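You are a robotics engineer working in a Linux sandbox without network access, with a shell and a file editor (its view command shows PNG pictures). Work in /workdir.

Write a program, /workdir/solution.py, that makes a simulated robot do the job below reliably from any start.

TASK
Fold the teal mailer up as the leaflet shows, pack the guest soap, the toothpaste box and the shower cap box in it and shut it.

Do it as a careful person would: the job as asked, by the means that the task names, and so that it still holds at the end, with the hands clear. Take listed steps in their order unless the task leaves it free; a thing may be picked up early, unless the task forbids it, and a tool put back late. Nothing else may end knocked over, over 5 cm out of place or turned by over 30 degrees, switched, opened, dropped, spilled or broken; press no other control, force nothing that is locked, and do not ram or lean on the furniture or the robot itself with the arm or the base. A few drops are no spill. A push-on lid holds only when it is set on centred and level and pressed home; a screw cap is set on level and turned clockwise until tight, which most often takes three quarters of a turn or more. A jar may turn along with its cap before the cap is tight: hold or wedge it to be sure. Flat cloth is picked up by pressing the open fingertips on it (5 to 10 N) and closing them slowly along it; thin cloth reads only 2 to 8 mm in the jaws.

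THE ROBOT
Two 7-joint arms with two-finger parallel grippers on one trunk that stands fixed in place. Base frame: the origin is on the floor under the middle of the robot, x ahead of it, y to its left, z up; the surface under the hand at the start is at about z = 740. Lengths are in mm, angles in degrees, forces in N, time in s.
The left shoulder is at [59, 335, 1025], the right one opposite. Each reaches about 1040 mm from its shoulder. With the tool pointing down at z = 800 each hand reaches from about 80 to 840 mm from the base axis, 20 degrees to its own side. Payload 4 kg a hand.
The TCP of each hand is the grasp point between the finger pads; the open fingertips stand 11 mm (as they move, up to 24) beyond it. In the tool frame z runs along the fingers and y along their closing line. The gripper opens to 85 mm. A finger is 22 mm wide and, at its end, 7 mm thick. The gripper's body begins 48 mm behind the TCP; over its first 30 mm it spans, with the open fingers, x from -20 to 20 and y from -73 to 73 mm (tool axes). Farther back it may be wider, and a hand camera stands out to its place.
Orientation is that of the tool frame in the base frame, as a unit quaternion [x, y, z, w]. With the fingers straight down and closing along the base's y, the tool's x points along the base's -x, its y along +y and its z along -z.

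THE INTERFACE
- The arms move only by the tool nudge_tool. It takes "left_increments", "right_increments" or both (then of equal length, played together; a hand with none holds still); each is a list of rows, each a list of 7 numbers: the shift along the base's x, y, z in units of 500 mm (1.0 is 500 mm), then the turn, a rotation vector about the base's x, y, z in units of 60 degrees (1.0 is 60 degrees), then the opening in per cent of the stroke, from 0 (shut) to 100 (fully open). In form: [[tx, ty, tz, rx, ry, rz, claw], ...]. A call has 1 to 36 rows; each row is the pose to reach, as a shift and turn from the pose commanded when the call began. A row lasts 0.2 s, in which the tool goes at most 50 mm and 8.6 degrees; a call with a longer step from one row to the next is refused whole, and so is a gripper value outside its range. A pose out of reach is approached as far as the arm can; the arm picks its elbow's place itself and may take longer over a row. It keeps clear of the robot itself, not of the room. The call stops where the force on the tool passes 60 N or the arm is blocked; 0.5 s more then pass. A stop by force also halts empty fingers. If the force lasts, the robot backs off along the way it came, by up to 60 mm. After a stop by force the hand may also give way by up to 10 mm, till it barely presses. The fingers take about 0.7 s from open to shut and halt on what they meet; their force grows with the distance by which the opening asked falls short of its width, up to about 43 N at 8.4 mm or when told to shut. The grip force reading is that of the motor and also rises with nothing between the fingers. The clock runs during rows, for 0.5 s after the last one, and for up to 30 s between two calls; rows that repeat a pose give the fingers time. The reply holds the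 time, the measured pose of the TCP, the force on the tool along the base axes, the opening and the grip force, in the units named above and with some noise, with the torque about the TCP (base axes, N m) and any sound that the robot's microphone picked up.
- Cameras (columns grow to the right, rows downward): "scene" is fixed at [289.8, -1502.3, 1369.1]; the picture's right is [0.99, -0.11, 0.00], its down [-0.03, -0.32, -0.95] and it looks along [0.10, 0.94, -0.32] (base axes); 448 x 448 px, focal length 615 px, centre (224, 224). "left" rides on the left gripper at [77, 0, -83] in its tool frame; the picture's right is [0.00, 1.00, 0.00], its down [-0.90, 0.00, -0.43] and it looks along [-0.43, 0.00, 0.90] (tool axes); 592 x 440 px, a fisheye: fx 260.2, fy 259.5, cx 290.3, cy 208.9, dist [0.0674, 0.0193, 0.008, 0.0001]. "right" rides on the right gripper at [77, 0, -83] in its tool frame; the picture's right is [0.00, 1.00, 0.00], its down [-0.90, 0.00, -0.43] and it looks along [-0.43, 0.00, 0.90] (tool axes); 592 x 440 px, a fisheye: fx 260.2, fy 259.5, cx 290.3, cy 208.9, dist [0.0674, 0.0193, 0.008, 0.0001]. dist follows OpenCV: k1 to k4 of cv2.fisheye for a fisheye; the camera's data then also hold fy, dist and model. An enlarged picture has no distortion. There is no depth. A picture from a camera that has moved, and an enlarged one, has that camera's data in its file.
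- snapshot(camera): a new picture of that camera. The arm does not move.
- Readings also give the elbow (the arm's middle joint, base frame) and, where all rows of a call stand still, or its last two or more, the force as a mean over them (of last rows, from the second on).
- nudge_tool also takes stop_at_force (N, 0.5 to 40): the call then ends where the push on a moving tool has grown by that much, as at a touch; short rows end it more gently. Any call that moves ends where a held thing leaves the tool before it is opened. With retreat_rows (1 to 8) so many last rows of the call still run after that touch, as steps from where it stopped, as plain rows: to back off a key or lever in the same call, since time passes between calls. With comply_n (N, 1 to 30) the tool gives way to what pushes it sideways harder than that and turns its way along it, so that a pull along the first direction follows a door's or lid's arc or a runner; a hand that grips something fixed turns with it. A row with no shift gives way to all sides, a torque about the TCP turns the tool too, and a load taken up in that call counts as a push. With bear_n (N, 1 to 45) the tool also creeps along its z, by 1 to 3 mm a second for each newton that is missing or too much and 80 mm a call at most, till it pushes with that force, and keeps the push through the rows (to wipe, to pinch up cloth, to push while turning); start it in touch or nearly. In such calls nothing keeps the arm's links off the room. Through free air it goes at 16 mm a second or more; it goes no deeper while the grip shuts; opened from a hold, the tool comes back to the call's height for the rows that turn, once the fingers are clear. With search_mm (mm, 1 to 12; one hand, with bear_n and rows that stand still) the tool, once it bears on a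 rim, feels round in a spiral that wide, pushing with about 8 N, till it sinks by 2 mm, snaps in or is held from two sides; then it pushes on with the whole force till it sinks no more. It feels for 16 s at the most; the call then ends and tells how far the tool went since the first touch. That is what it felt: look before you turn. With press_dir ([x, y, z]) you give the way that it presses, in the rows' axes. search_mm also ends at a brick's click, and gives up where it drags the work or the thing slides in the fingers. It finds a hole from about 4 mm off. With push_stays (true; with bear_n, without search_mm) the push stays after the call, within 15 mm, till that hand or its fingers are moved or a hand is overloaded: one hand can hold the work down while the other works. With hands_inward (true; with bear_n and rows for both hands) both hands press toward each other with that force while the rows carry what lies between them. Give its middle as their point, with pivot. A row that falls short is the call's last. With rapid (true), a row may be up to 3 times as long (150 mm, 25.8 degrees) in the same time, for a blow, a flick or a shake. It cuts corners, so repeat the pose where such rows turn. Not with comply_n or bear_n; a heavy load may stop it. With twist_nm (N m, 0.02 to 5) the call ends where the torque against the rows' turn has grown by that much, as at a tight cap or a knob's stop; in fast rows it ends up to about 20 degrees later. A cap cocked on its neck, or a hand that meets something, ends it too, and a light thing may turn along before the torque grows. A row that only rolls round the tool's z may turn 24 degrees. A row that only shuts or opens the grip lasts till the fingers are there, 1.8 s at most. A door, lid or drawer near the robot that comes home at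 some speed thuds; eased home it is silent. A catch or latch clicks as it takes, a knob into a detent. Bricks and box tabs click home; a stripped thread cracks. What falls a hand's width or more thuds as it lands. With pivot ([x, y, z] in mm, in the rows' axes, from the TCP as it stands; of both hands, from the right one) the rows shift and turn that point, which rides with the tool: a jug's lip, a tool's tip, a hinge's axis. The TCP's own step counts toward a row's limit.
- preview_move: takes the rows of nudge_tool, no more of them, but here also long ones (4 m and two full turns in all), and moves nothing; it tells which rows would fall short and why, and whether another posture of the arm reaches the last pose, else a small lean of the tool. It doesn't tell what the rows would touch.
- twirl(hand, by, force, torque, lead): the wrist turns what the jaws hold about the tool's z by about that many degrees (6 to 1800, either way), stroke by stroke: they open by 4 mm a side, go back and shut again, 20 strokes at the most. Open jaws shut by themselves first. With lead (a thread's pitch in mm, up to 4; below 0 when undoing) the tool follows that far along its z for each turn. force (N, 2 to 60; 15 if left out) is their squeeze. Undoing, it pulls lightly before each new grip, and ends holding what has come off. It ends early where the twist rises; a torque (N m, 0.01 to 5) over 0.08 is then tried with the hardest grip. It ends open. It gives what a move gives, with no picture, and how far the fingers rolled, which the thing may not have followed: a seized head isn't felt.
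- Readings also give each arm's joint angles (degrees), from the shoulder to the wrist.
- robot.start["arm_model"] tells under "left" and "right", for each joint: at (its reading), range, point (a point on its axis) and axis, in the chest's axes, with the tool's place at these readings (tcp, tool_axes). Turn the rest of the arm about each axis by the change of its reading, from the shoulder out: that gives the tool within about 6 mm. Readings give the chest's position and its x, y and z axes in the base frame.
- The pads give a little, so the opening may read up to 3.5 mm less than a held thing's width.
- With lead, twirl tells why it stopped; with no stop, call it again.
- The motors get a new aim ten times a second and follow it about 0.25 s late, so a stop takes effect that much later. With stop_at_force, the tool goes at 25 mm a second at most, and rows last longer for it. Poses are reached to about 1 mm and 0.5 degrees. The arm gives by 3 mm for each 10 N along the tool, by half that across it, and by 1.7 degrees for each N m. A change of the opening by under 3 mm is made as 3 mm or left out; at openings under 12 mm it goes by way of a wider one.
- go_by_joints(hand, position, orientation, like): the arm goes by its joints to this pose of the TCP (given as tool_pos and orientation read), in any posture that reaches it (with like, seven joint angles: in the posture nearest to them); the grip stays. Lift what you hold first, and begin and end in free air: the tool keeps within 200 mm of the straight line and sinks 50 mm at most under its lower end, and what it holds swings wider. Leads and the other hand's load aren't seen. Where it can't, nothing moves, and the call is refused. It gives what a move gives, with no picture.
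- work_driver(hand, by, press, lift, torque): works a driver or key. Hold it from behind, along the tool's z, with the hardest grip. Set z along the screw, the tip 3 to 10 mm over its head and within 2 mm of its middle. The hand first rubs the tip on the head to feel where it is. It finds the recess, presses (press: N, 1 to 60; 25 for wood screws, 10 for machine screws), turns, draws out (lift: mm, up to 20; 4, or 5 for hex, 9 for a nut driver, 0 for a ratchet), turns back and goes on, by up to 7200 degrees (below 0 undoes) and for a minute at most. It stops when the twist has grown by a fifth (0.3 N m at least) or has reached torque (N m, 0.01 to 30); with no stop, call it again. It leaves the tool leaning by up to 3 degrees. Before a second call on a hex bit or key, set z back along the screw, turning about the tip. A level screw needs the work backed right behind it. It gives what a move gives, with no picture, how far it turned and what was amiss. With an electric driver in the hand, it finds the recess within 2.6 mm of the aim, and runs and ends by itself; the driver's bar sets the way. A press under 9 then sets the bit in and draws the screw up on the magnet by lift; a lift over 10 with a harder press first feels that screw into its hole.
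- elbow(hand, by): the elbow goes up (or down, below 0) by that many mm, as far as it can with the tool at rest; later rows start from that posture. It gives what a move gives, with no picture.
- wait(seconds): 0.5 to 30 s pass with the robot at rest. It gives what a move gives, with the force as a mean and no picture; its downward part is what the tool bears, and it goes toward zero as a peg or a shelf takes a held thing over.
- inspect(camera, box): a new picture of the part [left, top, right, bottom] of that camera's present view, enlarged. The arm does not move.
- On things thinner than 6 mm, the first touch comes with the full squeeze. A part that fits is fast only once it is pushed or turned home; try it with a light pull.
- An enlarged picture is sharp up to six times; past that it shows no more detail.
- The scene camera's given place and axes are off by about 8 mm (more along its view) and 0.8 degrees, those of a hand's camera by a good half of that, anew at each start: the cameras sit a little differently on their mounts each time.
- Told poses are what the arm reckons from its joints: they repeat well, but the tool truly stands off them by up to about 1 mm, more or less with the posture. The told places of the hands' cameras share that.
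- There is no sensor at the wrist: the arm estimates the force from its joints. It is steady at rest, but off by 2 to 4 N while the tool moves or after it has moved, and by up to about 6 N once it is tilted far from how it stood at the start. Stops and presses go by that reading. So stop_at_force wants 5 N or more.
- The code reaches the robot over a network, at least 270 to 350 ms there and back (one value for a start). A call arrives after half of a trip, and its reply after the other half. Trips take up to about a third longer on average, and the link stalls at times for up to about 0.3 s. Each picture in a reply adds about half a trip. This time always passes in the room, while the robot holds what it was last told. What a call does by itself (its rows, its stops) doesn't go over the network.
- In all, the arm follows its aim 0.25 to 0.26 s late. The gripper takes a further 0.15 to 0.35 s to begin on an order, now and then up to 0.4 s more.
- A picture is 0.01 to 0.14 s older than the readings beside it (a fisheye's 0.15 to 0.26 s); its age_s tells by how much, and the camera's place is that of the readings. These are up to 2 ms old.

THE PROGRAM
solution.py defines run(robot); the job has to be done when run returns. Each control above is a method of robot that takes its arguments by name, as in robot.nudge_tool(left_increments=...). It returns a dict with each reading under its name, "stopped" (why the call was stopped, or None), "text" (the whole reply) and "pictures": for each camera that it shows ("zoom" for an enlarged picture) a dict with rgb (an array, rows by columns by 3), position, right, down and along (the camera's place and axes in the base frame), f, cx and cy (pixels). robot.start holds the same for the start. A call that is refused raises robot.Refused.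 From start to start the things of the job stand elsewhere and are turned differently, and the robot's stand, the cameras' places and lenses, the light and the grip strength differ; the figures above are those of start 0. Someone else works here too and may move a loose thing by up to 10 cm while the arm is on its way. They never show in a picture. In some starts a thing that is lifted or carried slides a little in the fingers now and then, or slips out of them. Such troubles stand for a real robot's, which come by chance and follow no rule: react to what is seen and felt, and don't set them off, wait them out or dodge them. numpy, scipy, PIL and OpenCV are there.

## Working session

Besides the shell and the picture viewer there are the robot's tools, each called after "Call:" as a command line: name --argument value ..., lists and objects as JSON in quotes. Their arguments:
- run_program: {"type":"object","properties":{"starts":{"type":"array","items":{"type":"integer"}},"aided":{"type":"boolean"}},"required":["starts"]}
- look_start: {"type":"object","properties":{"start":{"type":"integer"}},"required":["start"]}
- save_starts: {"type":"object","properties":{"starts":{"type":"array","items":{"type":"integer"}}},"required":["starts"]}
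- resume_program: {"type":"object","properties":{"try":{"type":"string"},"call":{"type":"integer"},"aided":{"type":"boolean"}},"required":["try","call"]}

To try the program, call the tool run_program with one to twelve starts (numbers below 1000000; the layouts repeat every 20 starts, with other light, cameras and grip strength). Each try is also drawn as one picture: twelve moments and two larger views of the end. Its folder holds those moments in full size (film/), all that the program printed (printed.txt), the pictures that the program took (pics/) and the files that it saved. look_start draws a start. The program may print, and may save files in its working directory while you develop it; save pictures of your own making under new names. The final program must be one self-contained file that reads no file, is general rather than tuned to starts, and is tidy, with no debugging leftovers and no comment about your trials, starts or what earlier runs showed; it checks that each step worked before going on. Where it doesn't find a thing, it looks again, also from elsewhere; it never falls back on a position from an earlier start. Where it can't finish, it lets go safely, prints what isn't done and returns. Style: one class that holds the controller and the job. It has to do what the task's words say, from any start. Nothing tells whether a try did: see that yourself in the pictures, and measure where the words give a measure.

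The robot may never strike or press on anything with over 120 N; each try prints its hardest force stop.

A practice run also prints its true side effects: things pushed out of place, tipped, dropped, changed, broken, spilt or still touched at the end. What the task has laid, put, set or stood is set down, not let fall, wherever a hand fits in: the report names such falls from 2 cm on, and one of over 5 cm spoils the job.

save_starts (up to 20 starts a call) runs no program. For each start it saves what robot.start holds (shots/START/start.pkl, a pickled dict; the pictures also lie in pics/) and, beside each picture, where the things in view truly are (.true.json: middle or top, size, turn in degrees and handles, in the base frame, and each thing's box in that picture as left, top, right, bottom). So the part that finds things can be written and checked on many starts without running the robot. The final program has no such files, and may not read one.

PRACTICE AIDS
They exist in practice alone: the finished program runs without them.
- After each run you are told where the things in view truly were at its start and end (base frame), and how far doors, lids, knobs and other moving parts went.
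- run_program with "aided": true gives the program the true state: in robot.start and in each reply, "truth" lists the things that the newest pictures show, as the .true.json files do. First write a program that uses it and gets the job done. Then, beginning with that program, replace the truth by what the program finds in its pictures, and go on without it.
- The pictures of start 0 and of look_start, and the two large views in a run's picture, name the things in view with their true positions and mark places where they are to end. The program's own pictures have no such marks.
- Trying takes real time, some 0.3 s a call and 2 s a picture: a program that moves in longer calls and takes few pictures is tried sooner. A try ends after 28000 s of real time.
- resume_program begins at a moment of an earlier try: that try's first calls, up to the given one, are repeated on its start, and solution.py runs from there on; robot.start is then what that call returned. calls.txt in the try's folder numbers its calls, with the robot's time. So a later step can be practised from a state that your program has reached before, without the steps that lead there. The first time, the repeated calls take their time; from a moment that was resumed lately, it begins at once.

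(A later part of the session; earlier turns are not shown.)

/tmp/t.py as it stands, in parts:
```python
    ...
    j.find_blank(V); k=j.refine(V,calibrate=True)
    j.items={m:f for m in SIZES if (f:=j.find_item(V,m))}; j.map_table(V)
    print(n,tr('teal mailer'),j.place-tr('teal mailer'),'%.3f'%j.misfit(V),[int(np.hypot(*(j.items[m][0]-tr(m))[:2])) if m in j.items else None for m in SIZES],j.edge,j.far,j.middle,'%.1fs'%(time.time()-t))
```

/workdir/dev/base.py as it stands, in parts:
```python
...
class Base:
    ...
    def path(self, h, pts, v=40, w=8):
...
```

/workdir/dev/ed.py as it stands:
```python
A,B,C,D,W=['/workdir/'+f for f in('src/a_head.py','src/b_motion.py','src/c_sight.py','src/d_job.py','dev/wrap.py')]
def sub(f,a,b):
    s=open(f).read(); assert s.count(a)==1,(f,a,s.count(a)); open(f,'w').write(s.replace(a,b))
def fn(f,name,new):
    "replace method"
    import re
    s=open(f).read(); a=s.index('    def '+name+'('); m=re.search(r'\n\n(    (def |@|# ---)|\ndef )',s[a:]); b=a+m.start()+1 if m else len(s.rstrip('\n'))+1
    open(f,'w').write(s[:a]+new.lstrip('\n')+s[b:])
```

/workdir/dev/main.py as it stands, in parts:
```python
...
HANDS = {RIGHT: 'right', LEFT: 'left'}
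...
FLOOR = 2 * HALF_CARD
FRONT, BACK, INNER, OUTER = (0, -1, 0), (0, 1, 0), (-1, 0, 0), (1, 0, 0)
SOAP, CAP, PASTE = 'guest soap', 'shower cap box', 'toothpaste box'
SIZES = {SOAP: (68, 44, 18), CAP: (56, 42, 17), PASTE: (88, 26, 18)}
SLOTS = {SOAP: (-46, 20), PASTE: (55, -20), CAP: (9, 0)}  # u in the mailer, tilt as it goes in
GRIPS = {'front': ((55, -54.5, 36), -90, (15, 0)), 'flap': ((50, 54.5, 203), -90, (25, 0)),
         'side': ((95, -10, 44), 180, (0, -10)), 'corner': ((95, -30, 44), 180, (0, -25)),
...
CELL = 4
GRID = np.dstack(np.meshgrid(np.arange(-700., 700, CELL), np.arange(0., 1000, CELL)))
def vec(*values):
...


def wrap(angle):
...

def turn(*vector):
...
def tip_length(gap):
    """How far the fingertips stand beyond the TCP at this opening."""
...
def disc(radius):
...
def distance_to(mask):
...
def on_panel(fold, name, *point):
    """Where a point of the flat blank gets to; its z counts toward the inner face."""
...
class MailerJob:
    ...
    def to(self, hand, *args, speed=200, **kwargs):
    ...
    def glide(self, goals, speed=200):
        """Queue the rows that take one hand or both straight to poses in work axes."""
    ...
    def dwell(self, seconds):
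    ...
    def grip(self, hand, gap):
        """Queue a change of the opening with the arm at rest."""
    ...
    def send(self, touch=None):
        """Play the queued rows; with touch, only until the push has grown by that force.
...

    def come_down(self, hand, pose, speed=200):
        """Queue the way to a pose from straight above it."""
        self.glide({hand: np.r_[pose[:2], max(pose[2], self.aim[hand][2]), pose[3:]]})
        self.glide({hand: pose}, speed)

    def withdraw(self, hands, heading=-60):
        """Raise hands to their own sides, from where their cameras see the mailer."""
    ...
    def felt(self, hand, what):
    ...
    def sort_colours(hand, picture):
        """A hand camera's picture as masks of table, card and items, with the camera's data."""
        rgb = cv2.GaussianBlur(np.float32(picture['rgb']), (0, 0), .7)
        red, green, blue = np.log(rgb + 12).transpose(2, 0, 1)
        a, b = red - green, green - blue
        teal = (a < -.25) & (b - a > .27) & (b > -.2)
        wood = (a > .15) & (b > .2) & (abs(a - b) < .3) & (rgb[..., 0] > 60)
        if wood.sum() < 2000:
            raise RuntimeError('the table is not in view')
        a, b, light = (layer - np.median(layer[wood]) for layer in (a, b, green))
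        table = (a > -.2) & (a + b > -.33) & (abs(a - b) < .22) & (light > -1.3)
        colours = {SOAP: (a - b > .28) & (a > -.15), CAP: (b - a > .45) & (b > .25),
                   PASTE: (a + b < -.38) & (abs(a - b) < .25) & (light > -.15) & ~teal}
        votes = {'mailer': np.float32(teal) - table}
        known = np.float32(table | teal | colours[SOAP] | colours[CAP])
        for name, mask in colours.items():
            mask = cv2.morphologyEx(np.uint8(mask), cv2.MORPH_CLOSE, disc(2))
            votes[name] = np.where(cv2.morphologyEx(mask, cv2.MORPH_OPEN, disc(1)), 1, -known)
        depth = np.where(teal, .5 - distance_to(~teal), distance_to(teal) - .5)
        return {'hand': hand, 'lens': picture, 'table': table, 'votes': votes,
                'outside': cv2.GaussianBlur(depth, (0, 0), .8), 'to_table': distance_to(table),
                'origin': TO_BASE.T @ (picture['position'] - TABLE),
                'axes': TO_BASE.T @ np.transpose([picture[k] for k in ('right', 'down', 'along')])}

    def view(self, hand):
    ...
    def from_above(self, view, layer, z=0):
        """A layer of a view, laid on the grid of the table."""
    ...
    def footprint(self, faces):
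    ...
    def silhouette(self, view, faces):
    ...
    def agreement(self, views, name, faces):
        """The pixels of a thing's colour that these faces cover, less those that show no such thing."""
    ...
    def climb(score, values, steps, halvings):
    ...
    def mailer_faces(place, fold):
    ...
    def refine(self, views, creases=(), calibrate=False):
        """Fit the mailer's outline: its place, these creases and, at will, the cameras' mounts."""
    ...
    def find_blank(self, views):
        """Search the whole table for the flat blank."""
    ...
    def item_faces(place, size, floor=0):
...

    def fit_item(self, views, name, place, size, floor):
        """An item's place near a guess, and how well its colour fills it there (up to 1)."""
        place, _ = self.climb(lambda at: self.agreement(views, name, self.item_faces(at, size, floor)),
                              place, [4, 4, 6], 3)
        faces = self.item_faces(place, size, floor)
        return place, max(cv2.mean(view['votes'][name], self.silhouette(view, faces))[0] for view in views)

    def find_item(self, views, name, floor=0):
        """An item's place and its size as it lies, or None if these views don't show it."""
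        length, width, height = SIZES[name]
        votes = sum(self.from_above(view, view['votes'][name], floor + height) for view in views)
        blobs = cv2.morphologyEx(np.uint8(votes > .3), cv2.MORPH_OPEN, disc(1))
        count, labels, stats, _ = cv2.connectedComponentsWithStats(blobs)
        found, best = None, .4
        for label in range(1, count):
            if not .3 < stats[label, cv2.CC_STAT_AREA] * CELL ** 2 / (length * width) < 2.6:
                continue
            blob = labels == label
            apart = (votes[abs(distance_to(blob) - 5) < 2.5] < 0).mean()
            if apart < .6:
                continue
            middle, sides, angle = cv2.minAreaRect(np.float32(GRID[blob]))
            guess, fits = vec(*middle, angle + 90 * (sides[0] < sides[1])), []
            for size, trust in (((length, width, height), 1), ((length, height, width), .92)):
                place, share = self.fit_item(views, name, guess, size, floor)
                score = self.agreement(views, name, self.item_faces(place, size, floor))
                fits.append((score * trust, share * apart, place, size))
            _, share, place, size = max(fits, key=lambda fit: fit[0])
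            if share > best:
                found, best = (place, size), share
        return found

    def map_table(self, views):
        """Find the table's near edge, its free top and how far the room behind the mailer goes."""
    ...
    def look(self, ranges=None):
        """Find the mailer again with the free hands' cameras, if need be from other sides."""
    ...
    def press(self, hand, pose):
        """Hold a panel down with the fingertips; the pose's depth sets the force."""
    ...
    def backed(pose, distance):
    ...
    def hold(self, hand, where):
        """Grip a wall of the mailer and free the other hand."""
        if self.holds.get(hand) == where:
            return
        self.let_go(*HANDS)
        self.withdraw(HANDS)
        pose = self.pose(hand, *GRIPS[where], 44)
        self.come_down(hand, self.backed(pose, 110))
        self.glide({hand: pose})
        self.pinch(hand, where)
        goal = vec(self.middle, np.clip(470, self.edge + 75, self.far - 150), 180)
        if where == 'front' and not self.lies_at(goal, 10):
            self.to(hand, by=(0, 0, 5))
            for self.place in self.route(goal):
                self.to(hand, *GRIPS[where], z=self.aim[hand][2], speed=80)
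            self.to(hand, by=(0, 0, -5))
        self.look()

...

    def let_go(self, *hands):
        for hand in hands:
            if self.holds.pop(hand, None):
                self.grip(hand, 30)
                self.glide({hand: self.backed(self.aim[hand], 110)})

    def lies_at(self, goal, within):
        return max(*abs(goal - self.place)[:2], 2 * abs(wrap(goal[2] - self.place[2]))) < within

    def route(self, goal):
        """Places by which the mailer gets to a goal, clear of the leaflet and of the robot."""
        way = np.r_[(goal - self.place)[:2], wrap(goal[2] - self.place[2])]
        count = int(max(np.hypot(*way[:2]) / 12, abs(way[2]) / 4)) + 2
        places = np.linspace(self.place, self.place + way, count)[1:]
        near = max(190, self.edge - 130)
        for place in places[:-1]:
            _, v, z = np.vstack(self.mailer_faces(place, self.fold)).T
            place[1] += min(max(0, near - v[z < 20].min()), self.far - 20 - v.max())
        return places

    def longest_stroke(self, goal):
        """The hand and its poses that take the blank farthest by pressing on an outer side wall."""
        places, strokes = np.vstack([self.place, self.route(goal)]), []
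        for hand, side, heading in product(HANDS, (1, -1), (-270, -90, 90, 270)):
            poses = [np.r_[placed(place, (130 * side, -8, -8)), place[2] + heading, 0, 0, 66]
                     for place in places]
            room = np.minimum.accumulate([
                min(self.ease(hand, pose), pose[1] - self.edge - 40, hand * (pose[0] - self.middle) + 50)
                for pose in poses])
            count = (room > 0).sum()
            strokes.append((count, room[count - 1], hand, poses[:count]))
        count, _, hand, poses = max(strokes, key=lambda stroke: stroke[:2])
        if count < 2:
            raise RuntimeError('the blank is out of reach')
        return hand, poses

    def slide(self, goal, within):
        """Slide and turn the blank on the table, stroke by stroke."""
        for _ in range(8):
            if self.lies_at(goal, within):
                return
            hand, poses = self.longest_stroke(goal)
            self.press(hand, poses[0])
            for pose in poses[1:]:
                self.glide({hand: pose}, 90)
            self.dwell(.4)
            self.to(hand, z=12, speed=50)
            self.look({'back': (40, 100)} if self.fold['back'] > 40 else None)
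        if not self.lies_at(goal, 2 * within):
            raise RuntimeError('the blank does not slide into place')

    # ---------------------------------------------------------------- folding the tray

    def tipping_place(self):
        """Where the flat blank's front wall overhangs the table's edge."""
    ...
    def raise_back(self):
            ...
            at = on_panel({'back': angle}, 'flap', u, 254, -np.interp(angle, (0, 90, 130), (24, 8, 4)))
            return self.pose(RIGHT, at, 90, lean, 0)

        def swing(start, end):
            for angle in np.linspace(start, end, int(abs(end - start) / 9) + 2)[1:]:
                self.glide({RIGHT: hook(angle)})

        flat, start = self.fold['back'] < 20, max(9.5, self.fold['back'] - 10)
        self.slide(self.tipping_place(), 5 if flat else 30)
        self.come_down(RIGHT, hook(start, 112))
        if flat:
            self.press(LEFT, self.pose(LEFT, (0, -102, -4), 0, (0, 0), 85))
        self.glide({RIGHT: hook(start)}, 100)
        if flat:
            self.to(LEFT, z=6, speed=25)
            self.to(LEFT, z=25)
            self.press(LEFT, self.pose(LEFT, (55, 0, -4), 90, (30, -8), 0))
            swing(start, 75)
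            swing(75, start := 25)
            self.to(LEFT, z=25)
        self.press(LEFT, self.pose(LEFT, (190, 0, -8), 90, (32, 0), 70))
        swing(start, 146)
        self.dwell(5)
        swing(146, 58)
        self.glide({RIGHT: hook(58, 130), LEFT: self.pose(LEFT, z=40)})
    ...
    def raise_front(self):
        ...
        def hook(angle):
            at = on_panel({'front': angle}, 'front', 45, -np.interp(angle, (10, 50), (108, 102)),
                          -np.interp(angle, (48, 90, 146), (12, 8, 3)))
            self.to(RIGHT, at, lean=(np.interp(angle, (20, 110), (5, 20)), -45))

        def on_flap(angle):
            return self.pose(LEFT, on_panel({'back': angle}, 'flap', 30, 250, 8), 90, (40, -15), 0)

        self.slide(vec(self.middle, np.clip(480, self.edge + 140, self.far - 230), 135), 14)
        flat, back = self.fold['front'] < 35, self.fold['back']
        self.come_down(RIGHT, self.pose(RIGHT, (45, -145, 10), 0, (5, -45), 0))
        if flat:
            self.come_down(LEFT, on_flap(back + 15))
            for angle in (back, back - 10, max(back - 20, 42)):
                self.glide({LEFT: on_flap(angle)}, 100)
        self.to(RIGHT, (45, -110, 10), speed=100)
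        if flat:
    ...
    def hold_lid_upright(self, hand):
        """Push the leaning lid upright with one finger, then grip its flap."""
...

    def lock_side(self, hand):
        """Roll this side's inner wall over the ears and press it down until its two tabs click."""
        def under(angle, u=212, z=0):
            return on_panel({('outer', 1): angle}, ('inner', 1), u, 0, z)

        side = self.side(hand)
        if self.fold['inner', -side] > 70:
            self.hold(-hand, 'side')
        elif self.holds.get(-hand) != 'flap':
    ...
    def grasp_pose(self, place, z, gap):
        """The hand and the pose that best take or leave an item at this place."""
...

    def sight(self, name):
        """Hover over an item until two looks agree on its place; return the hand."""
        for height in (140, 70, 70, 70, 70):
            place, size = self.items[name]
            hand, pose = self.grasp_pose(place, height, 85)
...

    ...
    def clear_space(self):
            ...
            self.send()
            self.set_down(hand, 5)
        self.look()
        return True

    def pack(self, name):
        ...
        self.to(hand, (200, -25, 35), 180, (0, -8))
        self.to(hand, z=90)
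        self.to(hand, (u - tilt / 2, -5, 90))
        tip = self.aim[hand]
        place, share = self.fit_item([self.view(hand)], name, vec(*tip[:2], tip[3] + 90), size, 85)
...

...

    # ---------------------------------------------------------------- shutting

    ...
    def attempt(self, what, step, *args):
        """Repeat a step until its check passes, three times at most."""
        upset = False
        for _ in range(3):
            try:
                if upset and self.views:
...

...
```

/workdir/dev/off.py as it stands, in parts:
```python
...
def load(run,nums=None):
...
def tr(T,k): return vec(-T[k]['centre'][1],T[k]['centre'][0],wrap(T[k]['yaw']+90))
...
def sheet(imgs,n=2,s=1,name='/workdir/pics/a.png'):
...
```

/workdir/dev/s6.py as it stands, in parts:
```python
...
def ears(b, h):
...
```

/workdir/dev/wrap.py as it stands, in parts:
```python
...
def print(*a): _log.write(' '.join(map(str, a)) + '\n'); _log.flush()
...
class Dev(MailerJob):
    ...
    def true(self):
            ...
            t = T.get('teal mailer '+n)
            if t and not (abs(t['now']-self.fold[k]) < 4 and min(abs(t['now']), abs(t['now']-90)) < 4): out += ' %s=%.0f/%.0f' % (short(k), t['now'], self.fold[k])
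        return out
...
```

```bash
cd /workdir && dev/lg 6 3 3 100 | tail -9; dev/lg 6 8 99 70
```

```text
 slid #53 L(126,49,2) F(0,-5,10) w67 g5 back=62/61
 look #57 (19,474,125) err(1.1,-1.7,-0.0) back=62/64
 slid #58 L(129,-4,2) F(3,-4,13) w68 g5 back=62/64
 look #62 (22,473,128) err(-0.2,-2.1,0.4) back=62/65
 ?65 left elbow (438,488,1121) q (-21,78,-88,81,35,98,78)
 tilt #65 R(45,-145,10) F(-1,2,-1) w0 g35 L(29,189,145) F(0,1,-1) w0 g35 tilt20 back=62/65
 hold #66 R(46,-110,10) F(0,-1,-1) w0 g34 L(54,14,2) F(-5,5,26) w86 g4 front=25/0 back=62/65
 over #68 R(44,-16,31) F(3,-8,11) w0 g35 L(54,14,2) F(-4,5,25) w86 g3 front=147/0 back=62/65 fe+=-28/0 fe-=-28/0
 look #72 (21,472,128) err(0.5,-1.8,0.1) front=86/83 back=62/64 fe-=-12/0
== runs/033_start6 23:15
STEP 8 lock the first side wall #99 t=327 real=382
 gripped #100 R(50,50,208) F(0,2,2) w3 g38 L(49,-56,33) F(-2,1,1) w3 g39 front=90/83 back=88/62 be+=96/93 o+=40/41
 look #102 (29,469,180) err(2.3,-1.8,0.4) be-=95/93 o-=41/42
 rolled #103 R(46,55,207) F(0,-2,2) w3 g39 L(77,2,58) F(0,2,1) w57 g1 front=86/83 back=84/89 lid=4/0 fe+=95/93 be+=96/93 o+=91/41 t+=76/0 i+=12/0
 pinched #104 R(45,55,207) F(-1,1,3) w3 g39 L(97,0,30) F(-1,-1,3) w9 g14 front=86/83 back=84/89 o+=90/41 t+=71/0 i+=110/0
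 !105 heard: click, click
 pressed #105 R(45,55,207) F(1,1,1) w3 g39 L(94,-10,67) F(-6,3,20) w0 g34 front=87/83 back=85/89 o+=90/41 t+=82/0 i+=98/0
 look #108 (32,472,180) err(4.6,-7.0,0.1) tilt2 t+=82/90 be-=95/93 o-=41/42
STEP 9 lock the other side wall #108 t=363 real=443
 gripped #109 L(95,-9,42) F(0,0,3) w10 g44 t+=82/90 i+=99/90
 look #110 (30,475,181) err(0.5,-3.6,1.3) t+=82/90 i+=99/90
 rolled #111 R(77,1,58) F(1,1,2) w56 g0 L(94,-7,41) F(-2,2,5) w10 g44 t+=82/90 i+=99/90 be-=95/93 o-=90/42 t-=76/0 i-=12/0
 pinched #112 R(96,-1,30) F(0,3,4) w10 g17 L(94,-7,41) F(1,-2,3) w10 g43 t+=82/90 i+=99/90 o-=90/42 t-=74/0 i-=107/0
 !113 heard: click, click
 pressed #113 R(94,-11,67) F(-7,0,24) w0 g34 L(95,-7,41) F(-2,1,6) w10 g44 t+=82/90 i+=99/90 o-=90/42 t-=88/0 i-=92/0
 look #116 (30,477,181) mis0.022 err(0.1,-1.7,1.4) t+=82/90 i+=99/90
STEP 10 pack the guest soap #116 t=396 real=486
 look #119 (32,480,180) mis0.013 err(2.1,1.0,0.3) t+=81/90 i+=98/90
 item #121 soap (-445,443,104) err(1.3,0.7,1.6) z0/0
 item #123 soap (-445,443,103) err(0.9,1.0,0.5) z0/0
 picked #124 L(478,35,26) F(-1,2,-2) w44 g17
 look #125 (30,479,181) mis0.016 err(0.2,-0.3,0.9)
 set #129 L(-45,0,15) F(-1,1,0) w44 g17 i+=98/90
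 item #131 soap None
 item #135 soap (74,480,94) err(-2.0,0.0,1.8) z3/0
 look #139 (32,480,180) mis0.013 err(2.3,1.1,0.3) t+=81/90 i+=98/90
STEP 11 pack the toothpaste box #139 t=440 real=525
 item #141 toothpaste (408,559,91) err(0.0,-4.0,0.8) z0/0
 item #143 toothpaste (408,556,90) err(0.0,-6.5,0.0) z0/0
 picked #144 R(376,-75,25) F(0,1,0) w26 g10 t+=81/90 i+=98/90
 look #145 (34,479,180) mis0.010 err(3.5,0.4,-0.1) t+=81/90 i+=98/90
 set #149 R(-54,7,12) F(-1,1,1) w26 g10 t+=81/90 i+=98/90
 item #151 toothpaste None
 item #155 toothpaste None
 item #158 toothpaste None
 item #162 toothpaste None
 item #165 toothpaste None
Trouble while trying to pack the toothpaste box: the toothpaste box is nowhere to be seen
 look #168 (32,480,180) mis0.016 err(2.3,1.0,0.4) t+=81/90 i+=98/90
 item #170 toothpaste None
 item #174 toothpaste None
 item #177 toothpaste None
 item #181 toothpaste None
 item #184 toothpaste None
Trouble while trying to pack the toothpaste box: the toothpaste box is nowhere to be seen
 look #187 (32,480,180) mis0.016 err(2.4,0.7,0.4) t+=81/90 i+=98/90
 item #189 toothpaste None
 item #193 toothpaste None
 item #196 toothpaste None
 item #200 toothpaste None
 item #203 toothpaste None
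Trouble while trying to pack the toothpaste box: the toothpaste box is nowhere to be seen
Not done: pack the toothpaste box, pack the shower cap box, fold the tuck flap, fold the first lid wing, fold the other lid wing, shut the lid
END #204 t=549 real=611 23:09:18
```

```bash
cd /workdir
python3 - <<'E'
import sys; sys.path.insert(0,'/workdir/dev')
from off import *
import os
print(sorted(f[1:4] for f in os.listdir('runs/033_start6') if f[0]=='p' and f[1]=='1')[:30])
j,V,T=load('033_start6',[127,131,147,151,164,165])
ims=[]
for v in V:
    im=np.ascontiguousarray(np.uint8(v['lens']['rgb'])[...,::-1])
    for n,c in((PASTE,(255,0,255)),(SOAP,(0,255,0))):
        cs,_=cv2.findContours(np.uint8(v['votes'][n]>0),cv2.RETR_LIST,cv2.CHAIN_APPROX_NONE); cv2.drawContours(im,cs,-1,c,1)
    ims.append(im[20:380,80:500])
sheet(ims,3,1)
E
```

```text
['102', '108', '110', '116', '118', '119', '121', '123', '125', '127', '131', '134', '135', '138', '139', '141', '143', '145', '147', '151', '154', '155', '157', '158', '161', '162', '164', '165', '167', '168']
```

View /workdir/pics/a.png

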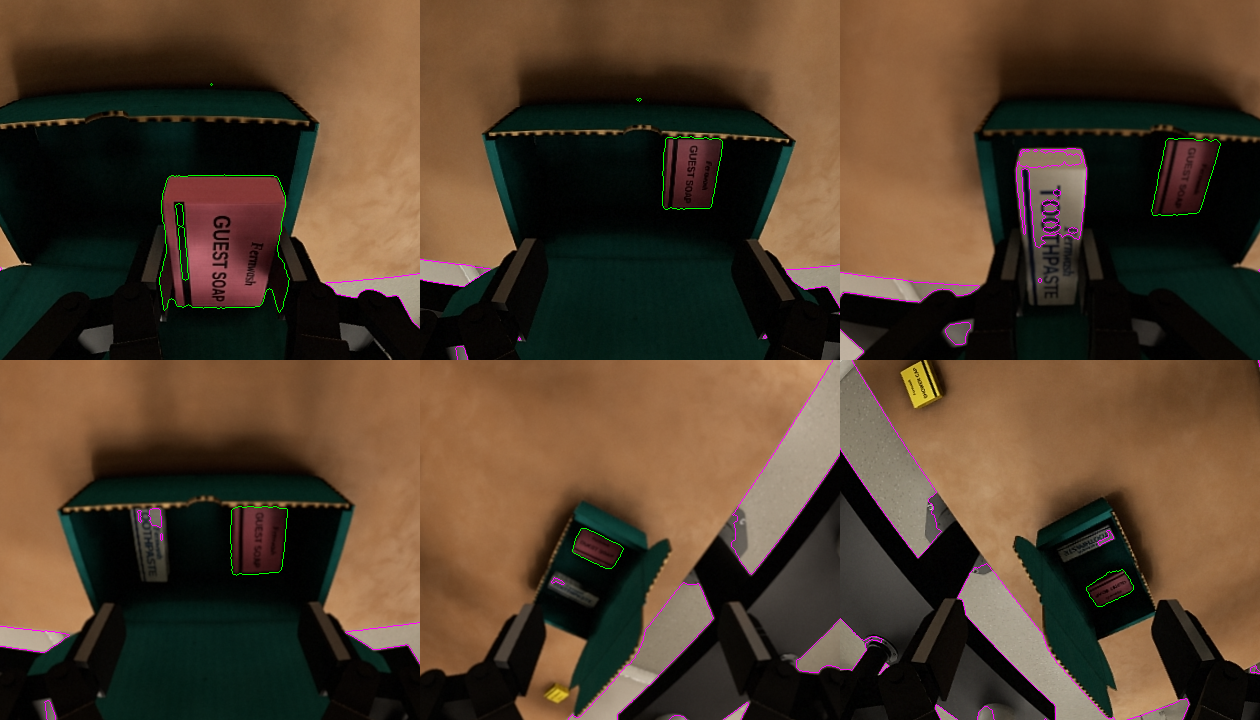

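```bash
cd /workdir && python3 - <<'E'
import sys; sys.path.insert(0,'/workdir/dev')
from off import *
np.set_printoptions(precision=2)
for n in (141,143,151,164,165,168):
    j,V,T=load('033_start6',[n]); v=V[0]
    if PASTE not in T: continue
    rgb=cv2.GaussianBlur(np.float32(v['lens']['rgb']),(0,0),.7); r,g,b=np.log(rgb+12).transpose(2,0,1); a0,b0=r-g,g-b
    a,b,l=(x-np.median(x[v['table']]) for x in (a0,b0,g))
    F=j.item_faces(tr(T,PASTE),SIZES[PASTE],T[PASTE]['centre'][2]-749)
    top=cv2.erode(j.silhouette(v,F[:1]),disc(1))>0; side=cv2.erode(j.silhouette(v,F)-j.silhouette(v,F[:1]),disc(1))>0
    for m in (top,side):
        if m.sum(): print(n,m.sum(),np.median(rgb[m],0).round(),'a+b',np.percentile((a+b)[m],[10,50,90]),'a-b',np.percentile((a-b)[m],[10,50,90]),'l',np.percentile(l[m],[10,30,50,90]))
print('table',np.median(rgb[v['table']],0), 'finger', np.median(rgb[330:360,100:130].reshape(-1,3),0), np.median(l[330:360,100:130]))
E
```

```text
141 2773 [210. 205. 202.] a+b [-0.79 -0.66 -0.6 ] a-b [0.04 0.05 0.09] l [0.29 0.46 0.59 0.7 ]
141 92 [67. 48. 33.] a+b [-0.27 -0.17  0.01] a-b [0.01 0.03 0.05] l [-1.15 -0.75 -0.7  -0.47]
143 4980 [208. 197. 184.] a+b [-0.82 -0.64 -0.57] a-b [0.02 0.05 0.11] l [0.14 0.45 0.6  0.72]
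143 340 [76. 62. 47.] a+b [-0.32 -0.3  -0.03] a-b [-0.01  0.    0.03] l [-1.33 -0.77 -0.44 -0.32]
151 2389 [56. 55. 46.] a+b [-0.86 -0.6  -0.49] a-b [-0.33 -0.04  0.02] l [-0.94 -0.74 -0.54 -0.1 ]
151 270 [ 5. 31. 23.] a+b [-1.49 -1.44 -0.52] a-b [-1.13 -1.07 -0.05] l [-1.11 -1.03 -0.98 -0.76]
164 580 [54. 54. 49.] a+b [-0.76 -0.65 -0.56] a-b [-0.08 -0.04 -0.01] l [-0.85 -0.69 -0.54 -0.17]
164 198 [30. 32. 26.] a+b [-0.74 -0.64 -0.59] a-b [-0.12 -0.07 -0.02] l [-1.99 -1.85 -0.96 -0.47]
165 818 [43. 44. 39.] a+b [-0.74 -0.64 -0.54] a-b [-0.1  -0.04  0.02] l [-1.11 -0.84 -0.66 -0.11]
165 151 [1. 3. 3.] a+b [-1.21 -0.87 -0.73] a-b [-0.62 -0.22 -0.03] l [-2.07 -2.02 -1.95 -1.4 ]
168 762 [40. 43. 38.] a+b [-0.93 -0.67 -0.54] a-b [-0.39 -0.05  0.02] l [-1.15 -0.87 -0.66 -0.15]
168 253 [11. 52. 47.] a+b [-1.67 -1.59 -1.45] a-b [-1.12 -1.   -0.9 ] l [-1.01 -0.74 -0.51 -0.16]
table [136.43  95.05  59.96] finger [6.12 4.72 3.08] -1.8569703
```

```bash
cd /workdir && python3 - <<'E'
import sys; sys.path.insert(0,'/workdir/dev')
from ed import *
sub(C,"(light > -.15)","(light > -1.15)")
fn(C,'fit_item','''
    def fit_item(self, views, name, place, size, floor):
        """Fit an item near a guess: the score, how well its colour fills its top (up to 1), its place."""
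        def score(at):
            faces = self.item_faces(at, size, floor)
            return self.agreement(views, name, faces) + self.agreement(views, name, faces[:1]) / 2

        place, best = self.climb(score, place, [4, 4, 6], 3)
        top = self.item_faces(place, size, floor)[:1]
        return best, max(cv2.mean(view['votes'][name], self.silhouette(view, top))[0] for view in views), place
''')
fn(C,'find_item','''
    def find_item(self, views, name, floor=0):
        """An item's place and its size as it lies, or None if these views don't show it."""
        length, width, height = SIZES[name]
        votes = sum(self.from_above(view, view['votes'][name], floor + height) for view in views)
        blobs = cv2.morphologyEx(np.uint8(votes > .3), cv2.MORPH_CLOSE, disc(1))
        count, labels, stats, _ = cv2.connectedComponentsWithStats(cv2.morphologyEx(blobs, cv2.MORPH_OPEN, disc(1)))
        shaded = cv2.dilate(self.footprint(self.mailer_faces(self.place, {})[:1]), disc(5))
        found, best = None, .4
        for label in range(1, count):
            if not .3 < stats[label, cv2.CC_STAT_AREA] * CELL ** 2 / (length * width) < 2.8:
                continue
            blob = labels == label
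            apart = (votes < .1 * shaded)[abs(distance_to(blob) - 5) < 2.5].mean()
            if apart < .6:
                continue
            middle, sides, angle = cv2.minAreaRect(np.float32(GRID[blob]))
            guess, fits = vec(*middle, angle + 90 * (sides[0] < sides[1])), []
            for size, trust in (((length, width, height), 1), ((length, height, width), .92)):
                score, share, place = self.fit_item(views, name, guess, size, floor)
                fits.append((score * trust, share * apart, place, size))
            _, share, place, size = max(fits, key=lambda fit: fit[0])
            if share > best:
                found, best = (place, size), share
        return found
''')
fn(B,'come_down','''
    def come_down(self, hand, pose, speed=200, over=300):
        """Queue the way to a pose from straight above it."""
        self.glide({hand: np.r_[pose[:2], max(pose[2], min(over, self.aim[hand][2])), pose[3:]]})
        self.glide({hand: pose}, speed)
''')
sub(A,"-90, (25, 0)),","-90, (25, -5)),")
sub(D,"self.come_down(hand, self.backed(pose, 110))","self.come_down(hand, self.backed(pose, 110), over=210)")
sub(D,"self.lies_at(goal, 10)","self.lies_at(goal, (12, 10, 4))")
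fn(D,'let_go','''
    def let_go(self, *hands):
        for hand in hands:
            if self.holds.pop(hand, None):
                self.grip(hand, self.aim[hand][6] + (8 if self.aim[hand][6] else 30))
                self.glide({hand: self.backed(self.aim[hand], 25)}, 65)
                self.glide({hand: self.backed(self.aim[hand], 80)})
''')
fn(D,'lies_at','''
    def way_to(self, goal):
        return np.r_[(goal - self.place)[:2], wrap(goal[2] - self.place[2])]

    def lies_at(self, goal, within):
        return (abs(self.way_to(goal)) < within).all()
''')
sub(D,"        way = np.r_[(goal - self.place)[:2], wrap(goal[2] - self.place[2])]\n","        way = self.way_to(goal)\n")
sub(D,'''an outer side wall."""
        places, strokes = np.vstack([self.place, self.route(goal)]), []
''','''a side strip."""
        places, strokes = np.vstack([self.place, self.route(goal)]), []
        spot = 195 if self.fold['back'] > 40 else 130
''')
sub(D,"(130 * side, -8, -8)), place[2] + heading, 0, 0, 66]","(spot * side, 0, -8)), place[2] + heading, 0, 0, 66]")
fn(D,'slide','''
    def slide(self, goal, within):
        """Slide and turn the blank, stroke by stroke. Each aims past the goal, as the fingers flex and creep."""
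        for _ in range(8):
            if self.lies_at(goal, within):
                return
            way = self.way_to(goal)
            hand, poses = self.longest_stroke(goal + np.clip(2 * way, (-8, -11, -5), (8, 11, 5)) + way / 12)
            self.press(hand, poses[0])
            for pose in poses[1:]:
                self.glide({hand: pose}, 90)
            self.dwell(.4)
            #> slid
            self.to(hand, z=12, speed=50)
            self.look({'back': (40, 100)} if self.fold['back'] > 40 else None)
        if not self.lies_at(goal, 1.6 * vec(*within)):
            raise RuntimeError('the blank does not slide into place')
''')
sub(D,"5 if flat else 30)","(15, 6, 4) if flat else (30, 30, 10))")
sub(D,", 135), 14)",", 135), (20, 15, 9))")
sub(D,"(55, 0, -4), 90, (30, -8), 0)","(55, -6, -4), 90, (30, 2), 0)")
fn(D,'lock_side','''
    def roll_side(self, hand):
        """Push this side's strip upright and curl its inner wall over the ears."""
        def under(angle, u=212, z=0):
            return on_panel({('outer', 1): angle}, ('inner', 1), u, 0, z)

        start = min(self.fold['outer', self.side(hand)] - 13, 35)
        if self.fold['top', self.side(hand)] > 20:
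            self.come_down(hand, self.pose(hand, (175, 0, 22), 180, (40, -10), 85, pad=OUTER))
            for u, z in (140, 22), (120, 32), (101, 36):
                self.to(hand, (u, 0, z), pad=OUTER, speed=60)
        else:
            self.come_down(hand, self.pose(hand, under(start, 255), 180, (45, -10), 0))
            self.to(hand, under(start))
            for angle, lean in (45, 40), (60, 37), (75, 33):
                self.to(hand, under(angle, z=-10), lean=(lean, -10))
            for u, z, lean, gap in (110, 114, 30, 10), (92, 114, 28, 56), (77, 110, 28, 56), (57, 93, 25, 56):
                self.to(hand, (u, 0, z), lean=(lean, -10), gap=gap, pad=INNER, speed=60)
        self.to(hand, (51, 0, 69), lean=(25, -10), gap=56, pad=INNER, speed=60)
        for z, lean, gap in (38, 12, 48), (32, 4, 36), (17, -3, 32):
            self.to(hand, (101, 0, z), lean=(lean, -10), gap=gap, pad=OUTER, speed=40)
            self.dwell(.4)
        #> rolled

    def squeeze_side(self, hand):
        """Pinch the double wall flat. Rocking the hand lifts the inner wall's tabs over the floor."""
        for rock in (4, 8, 12):
            self.to(hand, (102, 0, 17), lean=(-rock, -10), gap=23, pad=OUTER, speed=25)
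            self.dwell(.6)
            self.to(hand, (94.5, 0, 18), lean=(rock / 2, -10), gap=0, speed=5)
            self.dwell(.8)
            #> pinched
            flat = self.felt(hand, 'width') < 13
            if flat:
                break
        self.to(hand, (104, 0, 18), lean=(0, -10), gap=22 if flat else 40, pad=OUTER, speed=15)
        self.dwell(.6)
        self.to(hand, z=85)
        return flat

    def press_top(self, hand):
        self.come_down(hand, self.pose(hand, (95, -10, 85), 180, (0, -10), 0))
        self.dwell(.6)
        self.to(hand, z=72)
        self.to(hand, z=51, speed=20)
        self.dwell(.6)
        #> pressed
        self.to(hand, z=85)

    def lock_side(self, hand):
        """Roll this side's inner wall in and press it down until its two tabs click."""
        side = self.side(hand)
        second = self.fold['inner', -side] > 70
        if second:
            self.hold(-hand, 'side')
        elif self.holds.get(-hand) != 'flap':
            self.hold_lid_upright(-hand)
        self.clicks = 0
        self.roll_side(hand)
        flat = self.squeeze_side(hand)
        if flat:
            self.press_top(hand)
        self.to(hand, (150, -30, 130))
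        self.send()
        locked = flat and self.clicks > 0
        self.fold.update(zip((('outer', side), ('top', side), ('inner', side)), [90 if locked else 45] * 3))
        if locked:
            self.fold.update(dict.fromkeys((('front_ear', side), ('back_ear', side), 'front', 'back'), 90))
            self.let_go(-hand)
            if second:
                self.press_top(-hand)
        self.look({('outer', side): (30, 90)})
        return locked and self.fold['outer', side] > 80
''')
s=open(D).read()
a=s.index("    def sight(self"); b=s.index("    # ---------------------------------------------------------------- shutting")
s=s[:a]+'''    def spot(self, hand, name, floor=0):
        """Find an item with this hand's camera or else from other places; tell if it lies where it did."""
        found = self.find_item([self.view(hand)], name, floor)
        shift = found[0] - self.items[name][0] if found else np.full(3, 45)
        for u, v, heading in (200, 480, 70), (150, 480, -60), (330, 420, 150), (330, 560, 0):
            if not found:
                self.withdraw(HANDS)
                self.glide({side: vec(self.middle + u * side, v, 290, heading * side, 0, 0, 85) for side in HANDS})
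                found = self.find_item([self.view(side) for side in HANDS], name)
        if not found:
            raise RuntimeError(f'the {name} is nowhere to be seen')
        self.items[name] = found
        return max(*abs(shift[:2]), abs(wrap(2 * shift[2]))) < 8

    def in_mailer(self, place):
        """A place in mailer axes; its turn is 0 for an item that lies along v."""
        u, v, angle = place - self.place
        return np.r_[turn(0, 0, -self.place[2])[:2, :2] @ (u, v), wrap(2 * angle + 180) / 2]

    def is_inside(self, name):
        return self.fold['front'] > 80 and (abs(self.in_mailer(self.items[name][0]))[:2] < (82, 45)).all()

    def peer_in(self, hand, name):
        self.to(hand, z=250)
        self.to(hand, (0, 10, 250), 180, (0, 0), 85)
        return self.spot(hand, name, FLOOR)

    def sight(self, name):
        """Hover over an item until two looks agree on its place; return the hand."""
        for height in (140, 70, 70, 70, 70):
            hand, pose = self.grasp_pose(self.items[name][0], height, 85)
            self.withdraw([-hand])
            if self.is_inside(name):
                still = self.peer_in(hand, name)
            else:
                self.come_down(hand, pose)
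                still = self.spot(hand, name)
            if still and height < 100:
                return hand
        raise RuntimeError(f'the {name} does not lie still')

    def pick(self, name):
        """Take an item with a light grip; return the hand."""
        hand = self.sight(name)
        (place, (_, width, _)), pose = self.items[name], self.aim[hand].copy()
        pose[3] += wrap(2 * (place[2] + 90 - pose[3])) / 2
        pose[[0, 1, 2, 6]] = *place[:2], 3 + tip_length(width) - tip_length(width + 24), width + 24
        if self.is_inside(name):
            u, v, _ = self.in_mailer(place) * (self.side(hand), 1, 1)
            tilt = np.clip(np.clip(u, -22, 22) - u, -24, 24)
            pose[[0, 1, 2, 4, 5, 6]] = self.pose(hand, (u, np.clip(v, -20, 3), 9 + abs(tilt) * width / 100),
                                                 lean=(tilt, -8), gap=width + 10)[[0, 1, 2, 4, 5, 6]]
        self.come_down(hand, pose, 100)
        self.holds[hand] = name
        self.grip(hand, width - 4)
        self.to(hand, z=90 if self.is_inside(name) else 25, speed=60)
        #> picked
        self.check_grip(hand)
        return hand

    def has_item(self, hand):
        return self.felt(hand, 'grip_force') > 3 and self.felt(hand, 'width') > self.aim[hand][6] + 1

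    def check_grip(self, hand):
        if not self.has_item(hand):
            raise RuntimeError(f'the {self.holds[hand]} is not in the fingers')

    def set_down(self, hand, floor):
        """Lower the held item until it touches, and let it go."""
        self.check_grip(hand)
        self.to(hand, z=floor + 2.5, speed=25)
        self.send(touch=7)
        #> set
        self.let_go(hand)

    def park(self, hand, place):
        name = self.holds[hand]
        self.come_down(hand, vec(*place[:2], 20, 0, 0, 8, self.aim[hand][6]))
        self.set_down(hand, 0)
        self.grip(hand, 85)
        self.spot(hand, name)

    def clear_space(self):
        """Move items aside that lie where the blank and the hands will pass."""
        def ground(*names):
            return self.footprint([face for name in names for face in self.item_faces(*self.items[name])])

        faces = [face for place in [self.place, *self.route(self.tipping_place())]
                 for face in self.mailer_faces(place, {})]
        room = np.minimum(distance_to(self.footprint(faces)) * CELL - 30, abs(GRID[..., 0] - self.middle) - 325)
        for name in SIZES:
            if room[ground(name) > 0].min() < 0:
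                spare = np.minimum.reduce([room - 35, distance_to(~self.free) * CELL - 50,
                                           distance_to(ground(*SIZES.keys() - {name})) * CELL - 75])
                hand = self.pick(name)
                cost = np.linalg.norm(GRID - (self.middle + 380 * hand, 560), axis=2) - 20 * np.minimum(spare, 0)
                self.to(hand, z=35)
                self.park(hand, GRID.reshape(-1, 2)[cost.argmin()])
        before = self.place
        self.look()
        self.items = {name: self.find_item(self.views, name) or item for name, item in self.items.items()}
        return self.lies_at(before, (15, 15, 5)) and room[ground(*SIZES) > 0].min() > -25

    def pack(self, name):
        """Lay an item on the mailer's floor. By a side wall it goes in edge first, to clear the knuckles."""
        if self.is_inside(name) and abs(self.in_mailer(self.items[name][0])[2]) > 30:
            return True
        hand = self.pick(name)
        size, (u, tilt) = self.items[name][1], vec(*SLOTS[name]) * self.side(hand)
        self.to(hand, z=max(35, self.aim[hand][2]))
        self.to(hand, (200, -25, self.aim[hand][2]), 180, (0, -8))
        self.to(hand, z=90)
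        self.look()
        tip = self.aim[hand][[0, 1, 3]] + (0, 0, 90)
        _, share, place = self.fit_item([self.view(hand)], name, tip, size, 87)
        slid = np.clip((self.in_mailer(place) - self.in_mailer(tip))[1], -6, 20) if share > .3 else 0
        self.check_grip(hand)
        self.to(hand, (u - tilt / 2, -5, 90))
        self.to(hand, (u, 1 - slid, 90), lean=(tilt, -8))
        self.set_down(hand, FLOOR + size[1] / 2 * np.sin(np.radians(abs(tilt))))
        self.peer_in(hand, name)
        self.look()
        return self.is_inside(name)

'''+s[b:]
open(D,'w').write(s)
sub(D,"""                self.set_down(hand, 5)
        self.let_go(*HANDS)""","""                self.to(hand, z=90)
                self.park(hand, self.items[self.holds[hand]][0])
        self.let_go(*HANDS)""")
sub(D,'three times at most','four times at most'); sub(D,"for _ in range(3):\n            try","for _ in range(4):\n            try")
sub(W,"min(abs(t['now']), abs(t['now']-90)) < 4)","(min(abs(t['now']), abs(t['now']-90)) < 7 or abs(t['now']-41) < 4)) and not (k[0] == 'front_ear' and t['now'] < 0) and not (k == 'front' and abs(t['now']-90) < 2)")
E
dev/mk say=1 && python3 dev/t.py | cut -d'[' -f4 | cut -d']' -f1 | tr '\n' '|'; python3 - <<'E'
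import sys; sys.path.insert(0,'/workdir/dev')
from off import *
for run,ns in (('033_start6',([131],[141],[143],[151],[164,165],[167,168])),('033_start13',([14],[16],[24],range(13))),('033_start9',(range(13),))):
  for n in ns:
    j,V,T=load(run,n); out=[]
    if len(V)>2: j.find_blank(V); j.refine(V,calibrate=True)
    for m in SIZES:
        f=j.find_item(V,m)
        if f and m in T: d=f[0]-tr(T,m); d[2]=wrap(2*d[2])/2; out.append((d,f[1]==SIZES[m]))
        else: out.append(f and 'found?' or ('missed' if m in T else '-'))
    print(run,n,*out)
E
```

```text
1, 2, 1|0, 0, 6|3, 2, 5|5, 6, 6|6, 5, 3|10, 9, 7|3, 3, 4|2, 2, 5|4, 4, 6|4, 4, 7|0, 2, 5|3, 2, 5|5, 4, 1|5, 3, 4|7, 6, 9|4, 2, 731|4, 6, 3|4, 5, 8|1, 1, 7|3, 2, 4|033_start6 [131] (array([ 3. , -7. , -0.5]), True) (array([ 7.9, -2.5,  3. ]), True) missed
033_start6 [141] missed missed (array([ 0. , -1.5,  0.8]), True)
033_start6 [143] missed missed (array([ 0. , -1.5,  0. ]), True)
033_start6 [151] (array([ 0. , -5.5, -2. ]), True) (array([-0.8, -1.9,  0.7]), True) (array([ -2. , -15.5,  -1. ]), True)
033_start6 [164, 165] (array([-4. , -1.5, -5. ]), True) (array([ 4. , -2. ,  0.5]), True) (array([ 2.,  0., -1.]), True)
033_start6 [167, 168] (array([-6.,  0.,  4.]), True) (array([ 4. , -2. ,  2.7]), True) (array([4. , 0. , 2.8]), False)
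033_start13 [14] missed missed (array([-1.1, -2.3, -0.6]), True)
033_start13 [16] missed missed (array([-1.2, -1.4,  0.1]), True)
033_start13 [24] missed missed (array([-1.3, -3.9, -0.9]), True)
033_start13 range(0, 13) (array([ 2.8, -0.1,  0.6]), True) (array([ 2.8, -0.6, -2.8]), True) (array([ 0.2, -2.7, -0.9]), True)
033_start9 range(0, 13) (array([-1.5, -0.5,  0. ]), True) (array([-1. , -1. ,  0.7]), True) (array([ 5.8,  1.8, -0.2]), True)
```

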